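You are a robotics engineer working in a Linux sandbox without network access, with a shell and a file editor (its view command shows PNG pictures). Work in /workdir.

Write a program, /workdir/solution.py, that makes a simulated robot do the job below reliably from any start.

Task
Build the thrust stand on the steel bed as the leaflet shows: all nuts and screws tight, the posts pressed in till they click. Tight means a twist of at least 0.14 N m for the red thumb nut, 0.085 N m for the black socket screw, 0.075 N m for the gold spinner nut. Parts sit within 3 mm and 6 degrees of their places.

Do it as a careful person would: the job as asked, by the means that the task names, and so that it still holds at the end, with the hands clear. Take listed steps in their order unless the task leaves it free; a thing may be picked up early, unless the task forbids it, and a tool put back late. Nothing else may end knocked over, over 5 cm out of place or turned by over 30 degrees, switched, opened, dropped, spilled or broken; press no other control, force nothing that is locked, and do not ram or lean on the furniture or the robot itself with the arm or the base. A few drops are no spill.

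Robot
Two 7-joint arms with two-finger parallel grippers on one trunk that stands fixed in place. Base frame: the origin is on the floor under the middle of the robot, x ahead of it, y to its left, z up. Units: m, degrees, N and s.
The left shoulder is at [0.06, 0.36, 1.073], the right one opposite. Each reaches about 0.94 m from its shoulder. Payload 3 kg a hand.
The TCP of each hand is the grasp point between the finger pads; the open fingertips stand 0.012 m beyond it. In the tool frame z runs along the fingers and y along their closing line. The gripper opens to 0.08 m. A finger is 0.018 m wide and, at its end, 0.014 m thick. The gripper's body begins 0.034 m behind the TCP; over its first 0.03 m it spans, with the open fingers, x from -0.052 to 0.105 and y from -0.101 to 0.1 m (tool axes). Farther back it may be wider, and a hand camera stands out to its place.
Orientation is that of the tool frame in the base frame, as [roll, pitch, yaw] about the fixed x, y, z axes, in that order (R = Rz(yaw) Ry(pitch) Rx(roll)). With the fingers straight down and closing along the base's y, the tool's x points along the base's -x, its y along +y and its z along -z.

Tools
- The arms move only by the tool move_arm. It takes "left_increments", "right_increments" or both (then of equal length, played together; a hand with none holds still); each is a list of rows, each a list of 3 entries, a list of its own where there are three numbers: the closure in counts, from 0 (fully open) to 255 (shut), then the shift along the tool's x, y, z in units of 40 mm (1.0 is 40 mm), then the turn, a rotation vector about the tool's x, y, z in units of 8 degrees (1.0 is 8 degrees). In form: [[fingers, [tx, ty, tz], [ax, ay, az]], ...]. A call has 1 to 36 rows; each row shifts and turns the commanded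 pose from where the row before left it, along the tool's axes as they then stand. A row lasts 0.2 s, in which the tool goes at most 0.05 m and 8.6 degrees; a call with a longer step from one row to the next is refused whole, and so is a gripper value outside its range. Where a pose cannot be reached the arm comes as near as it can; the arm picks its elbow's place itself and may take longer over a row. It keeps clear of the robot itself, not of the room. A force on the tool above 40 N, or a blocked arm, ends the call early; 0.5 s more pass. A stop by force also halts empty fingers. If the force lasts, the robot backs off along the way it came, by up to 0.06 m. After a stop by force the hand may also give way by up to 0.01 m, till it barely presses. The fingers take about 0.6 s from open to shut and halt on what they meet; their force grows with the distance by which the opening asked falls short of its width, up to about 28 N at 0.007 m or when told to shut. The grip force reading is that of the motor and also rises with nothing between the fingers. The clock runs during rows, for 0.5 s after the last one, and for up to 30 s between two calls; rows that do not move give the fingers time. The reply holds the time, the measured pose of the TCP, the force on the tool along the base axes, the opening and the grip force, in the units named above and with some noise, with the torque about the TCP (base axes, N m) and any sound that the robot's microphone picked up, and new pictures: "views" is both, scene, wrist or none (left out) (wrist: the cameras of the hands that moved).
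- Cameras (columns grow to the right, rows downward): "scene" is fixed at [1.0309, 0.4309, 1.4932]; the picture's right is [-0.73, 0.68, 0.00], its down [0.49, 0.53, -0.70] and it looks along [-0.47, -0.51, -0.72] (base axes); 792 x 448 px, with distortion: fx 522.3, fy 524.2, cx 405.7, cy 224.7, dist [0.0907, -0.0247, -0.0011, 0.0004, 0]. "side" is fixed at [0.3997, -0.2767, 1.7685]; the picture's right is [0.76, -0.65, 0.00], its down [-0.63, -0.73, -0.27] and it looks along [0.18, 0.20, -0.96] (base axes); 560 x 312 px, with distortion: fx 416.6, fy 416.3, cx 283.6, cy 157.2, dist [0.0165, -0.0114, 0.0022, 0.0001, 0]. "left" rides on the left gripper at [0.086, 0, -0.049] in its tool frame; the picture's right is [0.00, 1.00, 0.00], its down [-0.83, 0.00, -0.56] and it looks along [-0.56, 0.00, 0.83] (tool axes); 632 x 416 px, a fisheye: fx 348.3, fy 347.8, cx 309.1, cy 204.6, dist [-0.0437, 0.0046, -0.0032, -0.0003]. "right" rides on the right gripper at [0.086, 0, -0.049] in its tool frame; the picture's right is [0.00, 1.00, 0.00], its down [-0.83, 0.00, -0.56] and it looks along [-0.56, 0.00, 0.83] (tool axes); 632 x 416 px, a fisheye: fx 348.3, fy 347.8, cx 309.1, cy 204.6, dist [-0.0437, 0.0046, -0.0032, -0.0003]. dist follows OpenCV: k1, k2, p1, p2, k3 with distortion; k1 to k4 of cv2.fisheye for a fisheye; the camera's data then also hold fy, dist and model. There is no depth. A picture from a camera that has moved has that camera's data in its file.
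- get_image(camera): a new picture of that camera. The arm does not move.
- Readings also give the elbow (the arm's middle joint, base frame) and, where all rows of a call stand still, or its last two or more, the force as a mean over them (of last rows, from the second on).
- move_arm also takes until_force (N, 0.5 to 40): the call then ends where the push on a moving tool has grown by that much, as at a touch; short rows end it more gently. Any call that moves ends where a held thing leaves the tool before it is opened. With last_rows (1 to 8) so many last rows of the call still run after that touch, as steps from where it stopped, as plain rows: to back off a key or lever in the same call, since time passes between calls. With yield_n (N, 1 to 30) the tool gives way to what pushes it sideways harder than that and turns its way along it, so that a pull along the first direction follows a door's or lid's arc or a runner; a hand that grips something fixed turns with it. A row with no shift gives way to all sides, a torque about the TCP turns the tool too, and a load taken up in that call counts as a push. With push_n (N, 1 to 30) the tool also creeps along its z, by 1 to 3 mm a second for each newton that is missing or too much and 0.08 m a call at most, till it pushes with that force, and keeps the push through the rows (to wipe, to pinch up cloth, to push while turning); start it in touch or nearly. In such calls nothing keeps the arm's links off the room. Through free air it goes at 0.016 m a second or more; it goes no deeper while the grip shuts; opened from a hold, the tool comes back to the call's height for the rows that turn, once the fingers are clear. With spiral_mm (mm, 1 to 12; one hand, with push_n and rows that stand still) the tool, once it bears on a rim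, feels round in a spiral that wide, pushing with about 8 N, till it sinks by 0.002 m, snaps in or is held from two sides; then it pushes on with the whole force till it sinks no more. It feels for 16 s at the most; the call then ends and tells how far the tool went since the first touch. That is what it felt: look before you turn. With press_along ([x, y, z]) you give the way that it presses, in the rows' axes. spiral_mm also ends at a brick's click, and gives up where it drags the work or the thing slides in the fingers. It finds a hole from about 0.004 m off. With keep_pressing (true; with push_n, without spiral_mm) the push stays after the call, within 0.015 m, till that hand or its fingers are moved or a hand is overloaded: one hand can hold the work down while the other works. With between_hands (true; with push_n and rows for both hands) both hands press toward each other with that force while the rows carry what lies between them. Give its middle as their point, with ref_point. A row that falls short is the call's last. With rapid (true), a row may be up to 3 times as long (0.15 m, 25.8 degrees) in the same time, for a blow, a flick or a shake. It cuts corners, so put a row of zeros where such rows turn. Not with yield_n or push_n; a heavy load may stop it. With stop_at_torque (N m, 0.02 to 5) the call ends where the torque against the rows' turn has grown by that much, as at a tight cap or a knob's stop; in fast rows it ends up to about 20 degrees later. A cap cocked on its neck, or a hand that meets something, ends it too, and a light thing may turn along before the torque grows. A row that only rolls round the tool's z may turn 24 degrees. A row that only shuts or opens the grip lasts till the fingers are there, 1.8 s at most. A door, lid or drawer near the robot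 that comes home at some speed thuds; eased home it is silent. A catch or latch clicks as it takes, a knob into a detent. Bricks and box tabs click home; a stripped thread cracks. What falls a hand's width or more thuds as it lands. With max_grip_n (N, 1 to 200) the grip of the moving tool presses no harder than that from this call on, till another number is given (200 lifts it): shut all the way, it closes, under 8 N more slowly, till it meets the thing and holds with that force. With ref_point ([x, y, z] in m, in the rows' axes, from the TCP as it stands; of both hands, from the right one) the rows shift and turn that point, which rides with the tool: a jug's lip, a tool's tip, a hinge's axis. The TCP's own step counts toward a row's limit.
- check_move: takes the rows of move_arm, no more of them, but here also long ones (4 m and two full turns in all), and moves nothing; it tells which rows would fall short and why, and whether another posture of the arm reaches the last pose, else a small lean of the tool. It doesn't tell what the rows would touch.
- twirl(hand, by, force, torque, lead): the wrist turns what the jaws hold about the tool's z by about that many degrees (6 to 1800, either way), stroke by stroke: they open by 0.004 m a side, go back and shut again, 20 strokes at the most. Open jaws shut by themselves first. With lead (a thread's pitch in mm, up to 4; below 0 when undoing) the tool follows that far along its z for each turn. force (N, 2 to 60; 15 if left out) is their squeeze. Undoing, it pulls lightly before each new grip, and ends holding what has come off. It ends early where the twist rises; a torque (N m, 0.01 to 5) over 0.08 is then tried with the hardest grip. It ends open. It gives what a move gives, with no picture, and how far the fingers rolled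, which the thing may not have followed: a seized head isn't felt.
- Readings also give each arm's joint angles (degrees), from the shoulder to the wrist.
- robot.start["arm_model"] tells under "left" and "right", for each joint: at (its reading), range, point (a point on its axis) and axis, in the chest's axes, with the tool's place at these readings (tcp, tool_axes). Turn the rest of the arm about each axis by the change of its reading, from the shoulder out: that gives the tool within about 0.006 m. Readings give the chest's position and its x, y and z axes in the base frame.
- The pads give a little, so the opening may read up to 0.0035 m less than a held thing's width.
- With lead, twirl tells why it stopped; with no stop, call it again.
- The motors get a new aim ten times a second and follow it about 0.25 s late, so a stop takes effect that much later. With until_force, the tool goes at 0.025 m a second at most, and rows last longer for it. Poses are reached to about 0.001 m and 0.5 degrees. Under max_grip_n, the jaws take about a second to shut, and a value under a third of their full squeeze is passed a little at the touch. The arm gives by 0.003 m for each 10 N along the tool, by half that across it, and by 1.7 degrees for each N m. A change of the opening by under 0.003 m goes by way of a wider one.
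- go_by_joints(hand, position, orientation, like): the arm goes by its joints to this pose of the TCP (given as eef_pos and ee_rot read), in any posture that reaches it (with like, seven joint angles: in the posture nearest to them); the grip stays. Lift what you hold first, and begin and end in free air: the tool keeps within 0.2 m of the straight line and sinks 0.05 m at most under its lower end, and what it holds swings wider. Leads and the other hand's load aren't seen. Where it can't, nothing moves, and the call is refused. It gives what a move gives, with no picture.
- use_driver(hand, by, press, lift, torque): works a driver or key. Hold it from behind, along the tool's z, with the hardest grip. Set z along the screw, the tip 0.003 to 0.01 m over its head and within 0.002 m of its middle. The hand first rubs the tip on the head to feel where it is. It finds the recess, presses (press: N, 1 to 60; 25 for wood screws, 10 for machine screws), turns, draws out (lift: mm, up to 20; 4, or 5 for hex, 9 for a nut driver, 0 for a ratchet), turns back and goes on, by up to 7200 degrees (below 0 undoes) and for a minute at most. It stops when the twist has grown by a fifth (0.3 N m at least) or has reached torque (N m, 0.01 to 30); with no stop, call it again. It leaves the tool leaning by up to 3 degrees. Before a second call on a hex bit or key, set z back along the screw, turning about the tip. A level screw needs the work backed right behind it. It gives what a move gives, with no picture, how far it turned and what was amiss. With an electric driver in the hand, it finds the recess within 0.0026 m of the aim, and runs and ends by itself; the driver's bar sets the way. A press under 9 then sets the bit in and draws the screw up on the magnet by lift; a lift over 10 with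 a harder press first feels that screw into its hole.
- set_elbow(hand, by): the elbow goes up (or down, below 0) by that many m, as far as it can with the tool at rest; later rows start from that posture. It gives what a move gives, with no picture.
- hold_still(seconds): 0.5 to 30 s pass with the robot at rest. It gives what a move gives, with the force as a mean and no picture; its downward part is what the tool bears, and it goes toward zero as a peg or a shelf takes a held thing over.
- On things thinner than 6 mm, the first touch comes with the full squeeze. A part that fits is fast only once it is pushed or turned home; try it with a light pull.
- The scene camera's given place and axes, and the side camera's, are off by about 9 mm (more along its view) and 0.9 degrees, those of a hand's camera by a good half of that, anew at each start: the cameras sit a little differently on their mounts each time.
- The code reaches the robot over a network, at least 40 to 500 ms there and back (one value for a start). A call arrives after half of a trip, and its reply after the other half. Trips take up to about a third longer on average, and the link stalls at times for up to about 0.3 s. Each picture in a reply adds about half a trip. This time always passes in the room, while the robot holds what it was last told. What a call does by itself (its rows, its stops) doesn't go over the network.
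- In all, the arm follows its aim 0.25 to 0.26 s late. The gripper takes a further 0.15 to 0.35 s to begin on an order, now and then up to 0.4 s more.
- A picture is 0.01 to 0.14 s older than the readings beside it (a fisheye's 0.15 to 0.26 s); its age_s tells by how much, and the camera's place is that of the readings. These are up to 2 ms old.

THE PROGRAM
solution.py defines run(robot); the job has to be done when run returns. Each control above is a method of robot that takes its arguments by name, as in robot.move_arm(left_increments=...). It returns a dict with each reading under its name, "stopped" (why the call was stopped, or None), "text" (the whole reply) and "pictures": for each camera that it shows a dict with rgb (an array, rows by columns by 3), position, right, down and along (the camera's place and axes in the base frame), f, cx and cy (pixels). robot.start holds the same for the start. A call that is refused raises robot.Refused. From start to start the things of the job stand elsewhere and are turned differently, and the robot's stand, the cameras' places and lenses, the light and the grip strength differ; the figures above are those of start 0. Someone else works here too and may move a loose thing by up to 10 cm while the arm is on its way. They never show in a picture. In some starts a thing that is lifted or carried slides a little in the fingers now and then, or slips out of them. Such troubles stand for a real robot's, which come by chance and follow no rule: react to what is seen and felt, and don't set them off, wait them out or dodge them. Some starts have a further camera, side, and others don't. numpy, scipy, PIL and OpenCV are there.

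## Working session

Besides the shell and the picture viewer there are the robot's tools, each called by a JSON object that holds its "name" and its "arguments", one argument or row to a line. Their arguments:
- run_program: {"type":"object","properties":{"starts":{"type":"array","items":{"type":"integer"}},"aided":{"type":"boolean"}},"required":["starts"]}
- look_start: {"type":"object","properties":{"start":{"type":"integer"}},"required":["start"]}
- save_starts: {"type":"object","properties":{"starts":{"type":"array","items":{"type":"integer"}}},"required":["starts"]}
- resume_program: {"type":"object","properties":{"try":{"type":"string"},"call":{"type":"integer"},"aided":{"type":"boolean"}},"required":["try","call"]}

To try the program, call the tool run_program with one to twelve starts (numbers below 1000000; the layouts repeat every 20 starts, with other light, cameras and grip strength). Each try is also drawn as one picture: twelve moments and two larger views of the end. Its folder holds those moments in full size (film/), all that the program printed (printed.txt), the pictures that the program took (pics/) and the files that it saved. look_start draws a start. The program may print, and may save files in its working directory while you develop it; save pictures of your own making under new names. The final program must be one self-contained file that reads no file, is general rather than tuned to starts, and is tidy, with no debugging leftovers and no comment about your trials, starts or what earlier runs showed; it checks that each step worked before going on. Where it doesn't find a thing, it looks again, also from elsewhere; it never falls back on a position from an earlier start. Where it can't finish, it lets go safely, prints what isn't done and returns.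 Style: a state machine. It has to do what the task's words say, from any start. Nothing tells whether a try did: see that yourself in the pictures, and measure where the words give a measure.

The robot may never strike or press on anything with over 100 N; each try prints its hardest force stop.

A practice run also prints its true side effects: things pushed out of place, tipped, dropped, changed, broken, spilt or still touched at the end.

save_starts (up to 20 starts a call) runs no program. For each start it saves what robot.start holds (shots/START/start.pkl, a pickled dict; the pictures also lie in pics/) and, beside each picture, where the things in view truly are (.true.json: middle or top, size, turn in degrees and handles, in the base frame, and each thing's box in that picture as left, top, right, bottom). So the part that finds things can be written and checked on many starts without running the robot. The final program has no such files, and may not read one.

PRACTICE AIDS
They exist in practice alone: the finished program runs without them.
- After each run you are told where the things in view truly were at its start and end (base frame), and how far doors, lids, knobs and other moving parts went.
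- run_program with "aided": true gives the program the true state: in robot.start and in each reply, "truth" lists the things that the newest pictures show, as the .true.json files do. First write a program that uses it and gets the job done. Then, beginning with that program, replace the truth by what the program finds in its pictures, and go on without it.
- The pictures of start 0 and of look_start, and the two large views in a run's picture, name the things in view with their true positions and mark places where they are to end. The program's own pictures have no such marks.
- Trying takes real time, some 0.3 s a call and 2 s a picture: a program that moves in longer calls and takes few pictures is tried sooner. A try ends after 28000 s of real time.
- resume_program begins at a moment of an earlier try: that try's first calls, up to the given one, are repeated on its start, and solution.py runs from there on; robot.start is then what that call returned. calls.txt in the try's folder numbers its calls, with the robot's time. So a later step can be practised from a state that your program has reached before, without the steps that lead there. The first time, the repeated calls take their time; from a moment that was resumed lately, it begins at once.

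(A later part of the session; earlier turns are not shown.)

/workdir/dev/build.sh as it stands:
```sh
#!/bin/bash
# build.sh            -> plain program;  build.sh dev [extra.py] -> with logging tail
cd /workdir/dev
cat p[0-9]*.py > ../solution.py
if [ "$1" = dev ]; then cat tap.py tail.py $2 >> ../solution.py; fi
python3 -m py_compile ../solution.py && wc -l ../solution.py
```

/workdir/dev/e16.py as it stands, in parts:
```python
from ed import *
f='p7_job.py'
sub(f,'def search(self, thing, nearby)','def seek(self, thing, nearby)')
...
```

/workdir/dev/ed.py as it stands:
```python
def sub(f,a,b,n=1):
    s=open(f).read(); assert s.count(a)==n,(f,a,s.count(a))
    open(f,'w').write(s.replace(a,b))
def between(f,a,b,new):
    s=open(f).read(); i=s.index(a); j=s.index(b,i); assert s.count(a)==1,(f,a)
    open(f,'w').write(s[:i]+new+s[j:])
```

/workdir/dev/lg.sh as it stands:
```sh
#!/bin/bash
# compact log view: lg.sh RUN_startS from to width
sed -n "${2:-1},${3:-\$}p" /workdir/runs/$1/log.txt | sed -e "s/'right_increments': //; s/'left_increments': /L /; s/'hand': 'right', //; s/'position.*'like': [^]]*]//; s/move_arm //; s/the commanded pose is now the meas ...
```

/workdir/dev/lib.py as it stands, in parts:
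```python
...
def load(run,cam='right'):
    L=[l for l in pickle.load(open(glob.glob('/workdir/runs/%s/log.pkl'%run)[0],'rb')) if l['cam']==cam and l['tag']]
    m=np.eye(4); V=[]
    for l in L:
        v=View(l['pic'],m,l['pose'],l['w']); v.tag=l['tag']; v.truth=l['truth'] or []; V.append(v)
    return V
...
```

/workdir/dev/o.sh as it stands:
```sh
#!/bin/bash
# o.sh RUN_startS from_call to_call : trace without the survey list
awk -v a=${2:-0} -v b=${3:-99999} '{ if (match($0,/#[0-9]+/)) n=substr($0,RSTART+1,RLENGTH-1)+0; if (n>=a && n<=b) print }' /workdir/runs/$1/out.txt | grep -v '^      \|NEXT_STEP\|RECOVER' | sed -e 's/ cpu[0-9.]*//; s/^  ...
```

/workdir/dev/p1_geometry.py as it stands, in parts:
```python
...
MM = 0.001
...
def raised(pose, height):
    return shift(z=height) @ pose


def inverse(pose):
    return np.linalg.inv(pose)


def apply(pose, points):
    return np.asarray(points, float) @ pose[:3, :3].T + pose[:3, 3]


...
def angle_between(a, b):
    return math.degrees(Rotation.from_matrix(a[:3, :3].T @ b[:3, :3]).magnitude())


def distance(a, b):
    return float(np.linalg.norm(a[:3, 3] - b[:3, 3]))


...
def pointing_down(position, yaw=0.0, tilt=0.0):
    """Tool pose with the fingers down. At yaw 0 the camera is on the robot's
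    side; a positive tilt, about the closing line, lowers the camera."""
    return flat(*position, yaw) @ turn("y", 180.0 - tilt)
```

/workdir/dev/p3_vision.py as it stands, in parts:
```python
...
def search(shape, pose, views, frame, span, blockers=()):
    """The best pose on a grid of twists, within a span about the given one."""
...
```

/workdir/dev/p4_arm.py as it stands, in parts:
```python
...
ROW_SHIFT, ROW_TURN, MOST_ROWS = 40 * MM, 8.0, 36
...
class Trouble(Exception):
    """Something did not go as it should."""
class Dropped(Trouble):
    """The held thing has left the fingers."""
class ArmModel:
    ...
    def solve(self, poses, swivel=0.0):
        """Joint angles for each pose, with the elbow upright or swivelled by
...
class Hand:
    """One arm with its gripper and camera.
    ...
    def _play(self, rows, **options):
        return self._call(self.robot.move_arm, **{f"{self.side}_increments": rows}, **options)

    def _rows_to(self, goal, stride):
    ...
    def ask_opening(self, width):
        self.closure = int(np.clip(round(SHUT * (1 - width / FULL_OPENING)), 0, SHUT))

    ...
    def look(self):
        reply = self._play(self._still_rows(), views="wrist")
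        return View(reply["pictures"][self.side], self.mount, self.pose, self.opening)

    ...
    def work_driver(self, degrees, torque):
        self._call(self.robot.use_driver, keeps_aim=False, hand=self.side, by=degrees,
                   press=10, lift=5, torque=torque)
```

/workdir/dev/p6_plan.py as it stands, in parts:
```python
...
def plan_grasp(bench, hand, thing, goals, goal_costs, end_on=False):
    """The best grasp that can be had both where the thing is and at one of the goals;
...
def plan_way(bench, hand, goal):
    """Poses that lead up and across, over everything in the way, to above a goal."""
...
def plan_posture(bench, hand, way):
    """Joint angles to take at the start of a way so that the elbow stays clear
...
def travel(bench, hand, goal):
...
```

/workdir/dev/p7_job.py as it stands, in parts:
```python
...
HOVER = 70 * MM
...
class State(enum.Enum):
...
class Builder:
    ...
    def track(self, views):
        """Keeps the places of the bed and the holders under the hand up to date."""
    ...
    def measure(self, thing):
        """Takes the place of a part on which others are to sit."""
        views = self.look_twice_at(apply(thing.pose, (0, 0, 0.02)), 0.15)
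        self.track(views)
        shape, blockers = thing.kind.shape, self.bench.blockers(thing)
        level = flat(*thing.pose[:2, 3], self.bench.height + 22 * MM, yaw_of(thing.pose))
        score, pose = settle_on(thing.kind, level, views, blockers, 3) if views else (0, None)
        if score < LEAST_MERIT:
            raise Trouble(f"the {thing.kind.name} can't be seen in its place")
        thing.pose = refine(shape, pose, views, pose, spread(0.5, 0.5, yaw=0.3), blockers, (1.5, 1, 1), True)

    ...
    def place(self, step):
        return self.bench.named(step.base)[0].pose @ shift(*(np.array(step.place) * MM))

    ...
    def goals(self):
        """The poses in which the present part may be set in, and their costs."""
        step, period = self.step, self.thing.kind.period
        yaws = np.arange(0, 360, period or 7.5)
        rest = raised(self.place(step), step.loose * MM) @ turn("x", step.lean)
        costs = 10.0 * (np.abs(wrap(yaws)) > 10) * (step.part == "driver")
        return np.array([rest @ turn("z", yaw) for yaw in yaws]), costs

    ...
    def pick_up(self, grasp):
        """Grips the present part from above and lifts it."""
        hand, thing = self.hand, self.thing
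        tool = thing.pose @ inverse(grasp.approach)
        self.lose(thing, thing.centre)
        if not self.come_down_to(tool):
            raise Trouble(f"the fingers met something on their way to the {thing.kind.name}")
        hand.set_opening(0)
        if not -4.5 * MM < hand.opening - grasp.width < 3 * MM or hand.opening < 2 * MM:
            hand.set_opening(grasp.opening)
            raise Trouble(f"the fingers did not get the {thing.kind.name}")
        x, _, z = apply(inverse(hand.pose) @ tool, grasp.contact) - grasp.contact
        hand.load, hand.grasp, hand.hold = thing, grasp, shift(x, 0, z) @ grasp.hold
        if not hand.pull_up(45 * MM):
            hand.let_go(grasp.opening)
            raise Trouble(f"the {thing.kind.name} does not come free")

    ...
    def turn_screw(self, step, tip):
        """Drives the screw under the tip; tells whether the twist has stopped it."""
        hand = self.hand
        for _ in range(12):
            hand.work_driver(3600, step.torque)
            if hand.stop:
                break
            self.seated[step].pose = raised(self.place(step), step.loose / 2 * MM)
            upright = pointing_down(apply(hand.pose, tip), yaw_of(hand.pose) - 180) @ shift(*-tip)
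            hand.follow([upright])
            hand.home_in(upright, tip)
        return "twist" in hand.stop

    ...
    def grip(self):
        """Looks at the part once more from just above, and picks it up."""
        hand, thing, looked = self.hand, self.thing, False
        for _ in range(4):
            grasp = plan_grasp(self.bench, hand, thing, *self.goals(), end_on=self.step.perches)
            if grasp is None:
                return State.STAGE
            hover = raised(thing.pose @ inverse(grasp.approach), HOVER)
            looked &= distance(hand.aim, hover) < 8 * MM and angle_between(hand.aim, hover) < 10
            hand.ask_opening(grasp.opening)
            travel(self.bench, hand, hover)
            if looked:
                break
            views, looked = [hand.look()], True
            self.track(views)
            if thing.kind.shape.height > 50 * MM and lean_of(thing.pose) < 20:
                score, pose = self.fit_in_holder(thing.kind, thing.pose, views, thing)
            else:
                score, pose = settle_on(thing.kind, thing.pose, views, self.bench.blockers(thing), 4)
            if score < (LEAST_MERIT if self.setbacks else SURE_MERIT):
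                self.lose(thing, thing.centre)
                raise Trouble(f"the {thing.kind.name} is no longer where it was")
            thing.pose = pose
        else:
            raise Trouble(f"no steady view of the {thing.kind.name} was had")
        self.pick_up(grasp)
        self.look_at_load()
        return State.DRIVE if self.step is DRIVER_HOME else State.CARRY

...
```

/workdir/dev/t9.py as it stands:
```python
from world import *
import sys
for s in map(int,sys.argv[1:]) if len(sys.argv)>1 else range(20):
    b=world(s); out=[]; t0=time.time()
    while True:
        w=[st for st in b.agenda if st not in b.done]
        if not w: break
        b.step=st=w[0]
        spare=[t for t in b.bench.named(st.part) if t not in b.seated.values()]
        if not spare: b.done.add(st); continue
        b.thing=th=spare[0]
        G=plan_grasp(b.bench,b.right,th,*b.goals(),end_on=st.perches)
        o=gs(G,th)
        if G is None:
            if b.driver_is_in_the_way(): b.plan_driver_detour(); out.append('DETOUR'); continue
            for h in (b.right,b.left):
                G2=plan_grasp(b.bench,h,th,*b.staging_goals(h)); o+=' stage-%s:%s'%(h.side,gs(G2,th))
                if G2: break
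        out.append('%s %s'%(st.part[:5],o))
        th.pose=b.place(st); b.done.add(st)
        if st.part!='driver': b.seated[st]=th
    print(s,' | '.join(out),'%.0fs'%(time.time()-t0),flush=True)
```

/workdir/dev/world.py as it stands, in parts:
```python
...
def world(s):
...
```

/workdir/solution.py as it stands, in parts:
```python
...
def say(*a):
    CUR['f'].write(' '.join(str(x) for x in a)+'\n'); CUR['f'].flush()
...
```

```bash
cd /workdir/dev && ./o.sh 015_start19 232 262 | cut -c1-150 | grep -v "bed err"; ./lg.sh 015_start19 243 250 200; ./o.sh 015_start37 436 480 | cut -c1-150 | grep -v "bed err"; ./o.sh 015_start30 70 92 | cut -c1-150 | grep -v "bed err"
```

```text
#232 settle 0.87 (523.9,-152.2,739.6 y0.0 l0.0) screw err(-0.1,-0.2,-0.4) yaw0.0 tl0
grasp right tool(523.9,-152.2,760.6 y112.5 l0.0) [0. 0. 4.] open26
#242 in hand 0.92 moved(-0.2,0.2,0.6) turned 0.1 screw err(-0.2,-0.7,0.1) yaw0.0 tl0
#242 t748 CARRY screw sb0.0
#245 in hand 0.81 moved(0.1,-0.1,-0.3) turned 0.0 screw err(0.2,-0.0,-0.1) yaw0.0 tl0
#245 t753 SET_IN screw sb0.0
!! #248 Trouble the screw touched something too early
#249 t759 CARRY screw sb1.0
#252 in hand 0.76 moved(-0.0,-0.0,-0.1) turned 0.0 screw err(0.2,-0.4,-0.5) yaw0.0 tl0
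#252 t762 SET_IN screw sb1.0
#259 t772 CHECK screw sb1.0
#260 t773 GRIP screw sb0.0
grasp right tool(630.7,-409.3,760.6 y52.5 l0.0) [0. 0. 4.] open26
#243 {8 rows g255} t751.0 p[0.6392,-0.1513,0.8659] r[-179.9,-0.2,-89.3] F[0.4,0.4,-0.2] w0.0085 gf31.3  
#244 {1 rows g255} t751.8 p[0.6383,-0.1516,0.8468] r[-179.9,-0.1,-89.2] F[-0.1,-0.1,-0.3] w0.0085 gf31.0  
#245 {1 rows g255,views: wrist} t752.7 p[0.6382,-0.1517,0.847] r[-179.9,-0.1,-89.3] F[0.4,0.4,-0.7] w0.0085 gf31.2  
#246 {1 rows g255} t754.0 p[0.6382,-0.1517,0.847] r[-179.9,-0.1,-89.3] F[0.0,0.7,0.4] w0.0085 gf31.0  
#247 {8 rows g255,until_force: 3.0} t756.4 p[0.6367,-0.1525,0.8198] r[-179.9,-0.2,-89.3] F[0.1,-0.4,0.2] w0.0085 gf31.1 STOP stopped in row 8: TOUCH
#248 {2 rows g255,until_force: 3.0} t757.5 p[0.6369,-0.152,0.8195] r[-179.9,-0.1,-89.3] F[-0.3,0.7,-0.5] w0.0085 gf31.1 STOP stopped in row 2: TOUCH
#249 {3 rows g255} t758.8 p[0.6379,-0.1526,0.8699] r[-179.9,-0.2,-89.3] F[0.0,-0.2,0.0] w0.0085 gf31.1  
#250 {4 rows g255} t760.2 p[0.6378,-0.1509,0.8656] r[-179.9,-0.1,-89.3] F[0.1,0.0,0.5] w0.0085 gf31.1  
#437 candidates 0.78(396.2,77.9,739.7 y-0.0 l0.0) 0.23(385.0,71.7,747.9 y-150.7 l92.0) 0.22(402.1,79.4,747.9 y19.5 l92.0)
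#437 examine 0.78 (396.2,77.9,739.7 y-0.0 l0.0) spinner err(0.2,-0.1,-0.3) yaw0.0 tl0
#437 t1578 GRIP spinner nut sb1.0
grasp right tool(396.2,77.9,753.2 y-30.0 l0.0) [0. 0. 4.] open32
#439 settle 0.74 (396.3,77.7,739.7 y-0.0 l0.0) spinner err(0.3,-0.3,-0.3) yaw0.0 tl0
grasp right tool(396.3,77.7,753.2 y-30.0 l0.0) [0. 0. 4.] open32
#446 in hand 0.40 moved(-0.0,0.1,0.6) turned 6.5 spinner err(0.5,-0.1,0.2) yaw0.0 tl0
#446 t1593 CARRY spinner nut sb1.0
#448 in hand 0.59 moved(-0.0,0.2,-0.5) turned 0.1 spinner err(0.3,-0.3,-0.7) yaw0.0 tl6
!! #454 Trouble the spinner nut has to be gripped anew
#455 t1614 LOCATE spinner nut sb2.0
#459 candidates 0.89(394.3,77.9,739.7 y0.0 l0.0) 0.44(391.9,69.1,747.9 y-106.2 l92.0) 0.39(396.5,88.1,747.9 y79.8 l92.0)
#463 candidates 0.77(394.0,78.0,739.7 y0.0 l0.0) 0.24(381.0,75.7,747.9 y-159.7 l92.0) 0.23(399.5,79.5,747.9 y20.1 l92.0)
#463 examine 0.77 (394.0,78.0,739.7 y0.0 l0.0) spinner err(-0.0,0.0,-0.3) yaw0.0 tl0
#463 t1631 GRIP spinner nut sb2.0
grasp right tool(394.0,78.0,753.2 y-22.5 l0.0) [0. 0. 4.] open32
#465 settle 0.77 (394.4,77.9,739.7 y0.0 l0.0) spinner err(0.4,-0.1,-0.3) yaw0.0 tl0
grasp right tool(394.4,77.9,753.2 y-22.5 l0.0) [0. 0. 4.] open32
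#471 in hand 0.41 moved(0.0,-0.1,0.1) turned 0.0 spinner err(0.8,-0.3,-0.3) yaw0.0 tl0
#471 t1646 CARRY spinner nut sb2.0
#473 in hand 0.57 moved(0.1,0.1,-0.0) turned 0.0 spinner err(0.6,-0.1,-0.8) yaw0.0 tl0
#473 t1651 SET_IN spinner nut sb2.0
#76 t165 CHECK load cell sb0.0
#77 holder 0.86 (537.7,-175.0,761.5 y-90.3 l0.4) rel (0.3,-0.2,-0.1 y-0.3 l0.4) cell err(-0.0,0.5,0.1) yaw-0.3 tl0
#77 t166 GRIP thumb nut sb0.0
grasp right tool(407.9,-48.3,753.7 y90.0 l0.0) [0. 0. 4.] open36
#79 settle 0.95 (407.8,-48.0,739.7 y0.0 l0.0) thumb err(-0.2,-0.0,-0.3) yaw0.0 tl0
grasp right tool(407.8,-48.0,753.7 y67.5 l0.0) [0. 0. 4.] open36
#81 settle 0.94 (407.8,-48.0,739.7 y0.0 l0.0) thumb err(-0.2,-0.0,-0.3) yaw0.0 tl0
grasp right tool(407.8,-48.0,753.7 y52.5 l0.0) [0. 0. 4.] open36
#83 settle 0.92 (407.9,-47.9,739.7 y0.0 l0.0) thumb err(-0.1,0.1,-0.3) yaw0.0 tl0
grasp right tool(407.9,-47.9,753.7 y37.5 l0.0) [0. 0. 4.] open36
#85 settle 0.92 (408.0,-47.9,739.7 y0.0 l0.0) thumb err(-0.0,0.1,-0.3) yaw0.0 tl0
!! #85 Trouble no steady view of the thumb nut was had
#86 t179 GRIP thumb nut sb1.0
grasp right tool(408.0,-47.9,753.7 y30.0 l0.0) [0. 0. 4.] open36
#88 settle 0.93 (407.7,-48.0,739.7 y0.0 l0.0) thumb err(-0.3,0.0,-0.3) yaw0.0 tl0
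grasp right tool(407.7,-48.0,753.7 y22.5 l0.0) [0. 0. 4.] open36
```

```bash
cd /workdir/dev && python3 - <<'EOF'
from ed import *
between('p7_job.py','        hand, thing, looked = self.hand, self.thing, False','            self.track(views)\n            if thing.kind.shape.height > 50','''        hand, thing = self.hand, self.thing
        for looks in itertools.count():
            grasp = plan_grasp(self.bench, hand, thing, *self.goals(), end_on=self.step.perches)
            if grasp is None:
                return State.STAGE
            hover = raised(thing.pose @ inverse(grasp.approach), HOVER)
            stays = distance(hand.aim, hover) < 8 * MM and angle_between(hand.aim, hover) < 30
            hand.ask_opening(grasp.opening)
            travel(self.bench, hand, hover)
            if looks > (0 if stays else 2):
                break
            views = [hand.look()]
''')
sub('p7_job.py','''        else:
            raise Trouble(f"no steady view of the {thing.kind.name} was had")
''','')
sub('p7_job.py','''            hand.work_driver(3600, step.torque)
            if hand.stop:
                break
''','''            hand.work_driver(3600, step.torque)
            if hand.stop or np.hypot(*apply(inverse(self.place(step)) @ hand.pose, tip)[:2]) > 3.5 * MM:
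                break
''')
EOF
cat > hook_b.py <<'EOF'
# dev only: lets chosen parts fall on their way, to practise the recovery
import os as _os,re as _re
_m=_re.search(r'start(\d+)',_os.getcwd()); _S=int(_m.group(1)) if _m else 0
_R=np.random.default_rng(_S)
_GROUPS=[('spacer','load cell','thumb nut','motor'),('motor','screw','driver','propeller'),('propeller','spinner nut','post','guard ring')]
_LEFT={n:(2 if n in('screw','post','motor','guard ring','load cell') else 1) for n in _GROUPS[(_S//20+_S)%3]}
def _hook(b,name,out):
    if CUR['r'].last['clock']>4200: return State.DONE
CUR['hook']=_hook
_of=Hand.follow
def _follow(s,poses,stride=ROW_SHIFT):
    n=s.load.kind.name if s.load else None
    if _LEFT.get(n,0)>0 and CUR['state'] in('carry','drive') and len(poses)>3 and distance(s.aim,poses[-1])>0.05 and _sys._getframe(2).f_code.co_name!='put_aside':
        _LEFT[n]-=1
        rows=[row for pose in poses for row in s._rows_to(pose,stride)][:MOST_ROWS]
        k=int(_R.integers(1,len(rows))); wide=int(255*(1-(s.opening+0.008)/0.08))
        rows=rows[:k]+[[max(0,wide),r[1],r[2]] for r in rows[k:k+3]]
        s._play(rows,keeps_aim=False); s._play([[max(0,wide),[0,0,0],[0,0,0]]]*2,keeps_aim=False); s.closure=max(0,wide)
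        say('  INJECTED drop of',n,'row',k)
        raise Dropped('injected drop of the %s'%n)
    return _of(s,poses,stride)
Hand.follow=_follow
_tp=Hand.take_posture
def _take(s,pose,joints):
    q0=np.degrees(s.joints).round(); t0=s.robot.last['clock']; _tp(s,pose,joints)
    say('    #%d posture'%s.robot._n,q0.tolist(),'->',np.degrees(joints).round().tolist(),'got',np.degrees(s.joints).round().tolist(),'%.1fs'%(s.robot.last['clock']-t0),_sys._getframe(1).f_lineno)
Hand.take_posture=_take
EOF
./build.sh dev hook_b.py && python3 t9.py 1 13 && python3 - <<'EOF'
from world import *
b=world(1); h=b.right; h.aim=h.pose
for goal in (pointing_down((0.5,-0.5,0.85),0),pointing_down((0.48,-0.34,1.12)),pointing_down((0.5,0.1,0.85),100)):
    t=time.time(); way=plan_way(b.bench,h,goal); p=plan_posture(b.bench,h,[raised(way[0],.04),*way,goal]); print(len(way),None if p is None else np.degrees(p).round(),time.time()-t)
h.joints=h.arm.solve([h.pose],40)[0][0]; print(np.degrees(h.joints))
for goal in (pointing_down((0.5,-0.5,0.85),0),pointing_down((0.48,-0.34,1.12)),pointing_down((0.5,0.1,0.85),100)):
    t=time.time(); way=plan_way(b.bench,h,goal); p=plan_posture(b.bench,h,[raised(way[0],.04),*way,goal]); print(len(way),None if p is None else np.degrees(p).round(),time.time()-t)
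EOF
```

```text
2267 ../solution.py
1 space t0 w71+9 c(0,7) | load  t5 w24+16 c(0,4) | thumb t0 w20+16 c(0,4) | thumb t0 w20+16 c(0,4) | motor t5 w32+16 c(0,4) | screw t5 w10+16 c(-5.5,5) | screw t0 w10+16 c(0,4) | drive t0 w23+16 c(0,4) | prope t0 w13+16 c(0,4) | spinn NONE stage-right:t5 w16+16 c(0,7) | post t0 w13+16 c(0,4) | post t0 w13+16 c(0,4) | post t0 w13+16 c(0,4) | guard t0 w4+16 c(0,4) 3s
13 space t0 w71+9 c(0,9.5) | load  t5 w24+16 c(0,4) | thumb t0 w20+16 c(0,4) | thumb t0 w20+16 c(0,4) | motor t5 w32+16 c(0,4) | screw t5 w10+16 c(0,4) | DETOUR | drive t0 w23+16 c(0,4) | screw r5 t10 w10+8 c(-6.5,9.5) | drive t0 w23+16 c(0,4) | prope t10 w13+16 c(0,4) | spinn t0 w16+16 c(0,4) | post t0 w13+16 c(0,4) | post t0 w13+16 c(0,4) | post t0 w13+16 c(0,4) | guard t0 w4+16 c(0,4) 7s
11 None 0.05070829391479492
7 None 0.012389183044433594
21 None 0.028469324111938477
[-42.87  -9.33  40.   130.77   7.17  56.61  -7.2 ]
11 [ -2.  -9.   0. 127.  -0.  62.  -2.] 0.018012285232543945
7 [ -2.  -9.   0. 127.  -0.  62.  -2.] 0.011699438095092773
21 [ 30. -11. -30. 127.  -6.  62.   3.] 0.027568578720092773
```

```bash
cd /workdir; ls dev; wc -l dev/p*.py solution.py; cat dev/hook_b.py; cat dev/build.sh
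```

```text
a.py
ba0.py
ba1.py
base.py
build.sh
cal1.pk
cal11.pk
cal111.pk
cal2.pk
cal31.pk
cal5.pk
cal51.pk
cal71.pk
cal91.pk
cam.py
e1.py
e15.py
e16.py
e2.py
e3.py
e4.py
e5.py
e6.py
ed.py
fix11.npy
hook_a.py
hook_b.py
hook_early.py
hs.sh
lg.sh
lib.py
m1.py
m1a.py
m1b.py
m1c.py
m1d.py
m2.py
m3.py
m4.py
meas.py
o.sh
old
p1_geometry.py
p2_shapes.py
p3_vision.py
p4_arm.py
p5_bench.py
p6_plan.py
p7_job.py
sheet.py
t1.py
t10.py
t11.py
t12.py
t13.py
t14.py
t15.py
t16.py
t2.py
t20.py
t21.py
t22.py
t23.py
t24.py
t25.py
t26.py
t27.py
t28.py
t29.py
t3.py
t30.py
t31.py
t32.py
t33.py
t34.py
t4.py
t40.py
t41.py
t42.py
t43.py
t44.py
t45.py
t46.py
t47.py
t48.py
t5.py
t6.py
t7.py
t8.py
t9.py
t_arm.py
tail.py
tap.py
tw.py
tw2.py
wall.py
world.py
    88 dev/p1_geometry.py
   260 dev/p2_shapes.py
   408 dev/p3_vision.py
   235 dev/p4_arm.py
   178 dev/p5_bench.py
   177 dev/p6_plan.py
   785 dev/p7_job.py
  2267 solution.py
  4398 total
# dev only: lets chosen parts fall on their way, to practise the recovery
import os as _os,re as _re
_m=_re.search(r'start(\d+)',_os.getcwd()); _S=int(_m.group(1)) if _m else 0
_R=np.random.default_rng(_S)
_GROUPS=[('spacer','load cell','thumb nut','motor'),('motor','screw','driver','propeller'),('propeller','spinner nut','post','guard ring')]
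_LEFT={n:(2 if n in('screw','post','motor','guard ring','load cell') else 1) for n in _GROUPS[(_S//20+_S)%3]}
def _hook(b,name,out):
    if CUR['r'].last['clock']>4200: return State.DONE
CUR['hook']=_hook
_of=Hand.follow
def _follow(s,poses,stride=ROW_SHIFT):
    n=s.load.kind.name if s.load else None
    if _LEFT.get(n,0)>0 and CUR['state'] in('carry','drive') and len(poses)>3 and distance(s.aim,poses[-1])>0.05 and _sys._getframe(2).f_code.co_name!='put_aside':
        _LEFT[n]-=1
        rows=[row for pose in poses for row in s._rows_to(pose,stride)][:MOST_ROWS]
        k=int(_R.integers(1,len(rows))); wide=int(255*(1-(s.opening+0.008)/0.08))
        rows=rows[:k]+[[max(0,wide),r[1],r[2]] for r in rows[k:k+3]]
        s._play(rows,keeps_aim=False); s._play([[max(0,wide),[0,0,0],[0,0,0]]]*2,keeps_aim=False); s.closure=max(0,wide)
        say('  INJECTED drop of',n,'row',k)
        raise Dropped('injected drop of the %s'%n)
    return _of(s,poses,stride)
Hand.follow=_follow
_tp=Hand.take_posture
def _take(s,pose,joints):
    q0=np.degrees(s.joints).round(); t0=s.robot.last['clock']; _tp(s,pose,joints)
    say('    #%d posture'%s.robot._n,q0.tolist(),'->',np.degrees(joints).round().tolist(),'got',np.degrees(s.joints).round().tolist(),'%.1fs'%(s.robot.last['clock']-t0),_sys._getframe(1).f_lineno)
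Hand.take_posture=_take
#!/bin/bash
# build.sh            -> plain program;  build.sh dev [extra.py] -> with logging tail
cd /workdir/dev
cat p[0-9]*.py > ../solution.py
if [ "$1" = dev ]; then cat tap.py tail.py $2 >> ../solution.py; fi
python3 -m py_compile ../solution.py && wc -l ../solution.py
```

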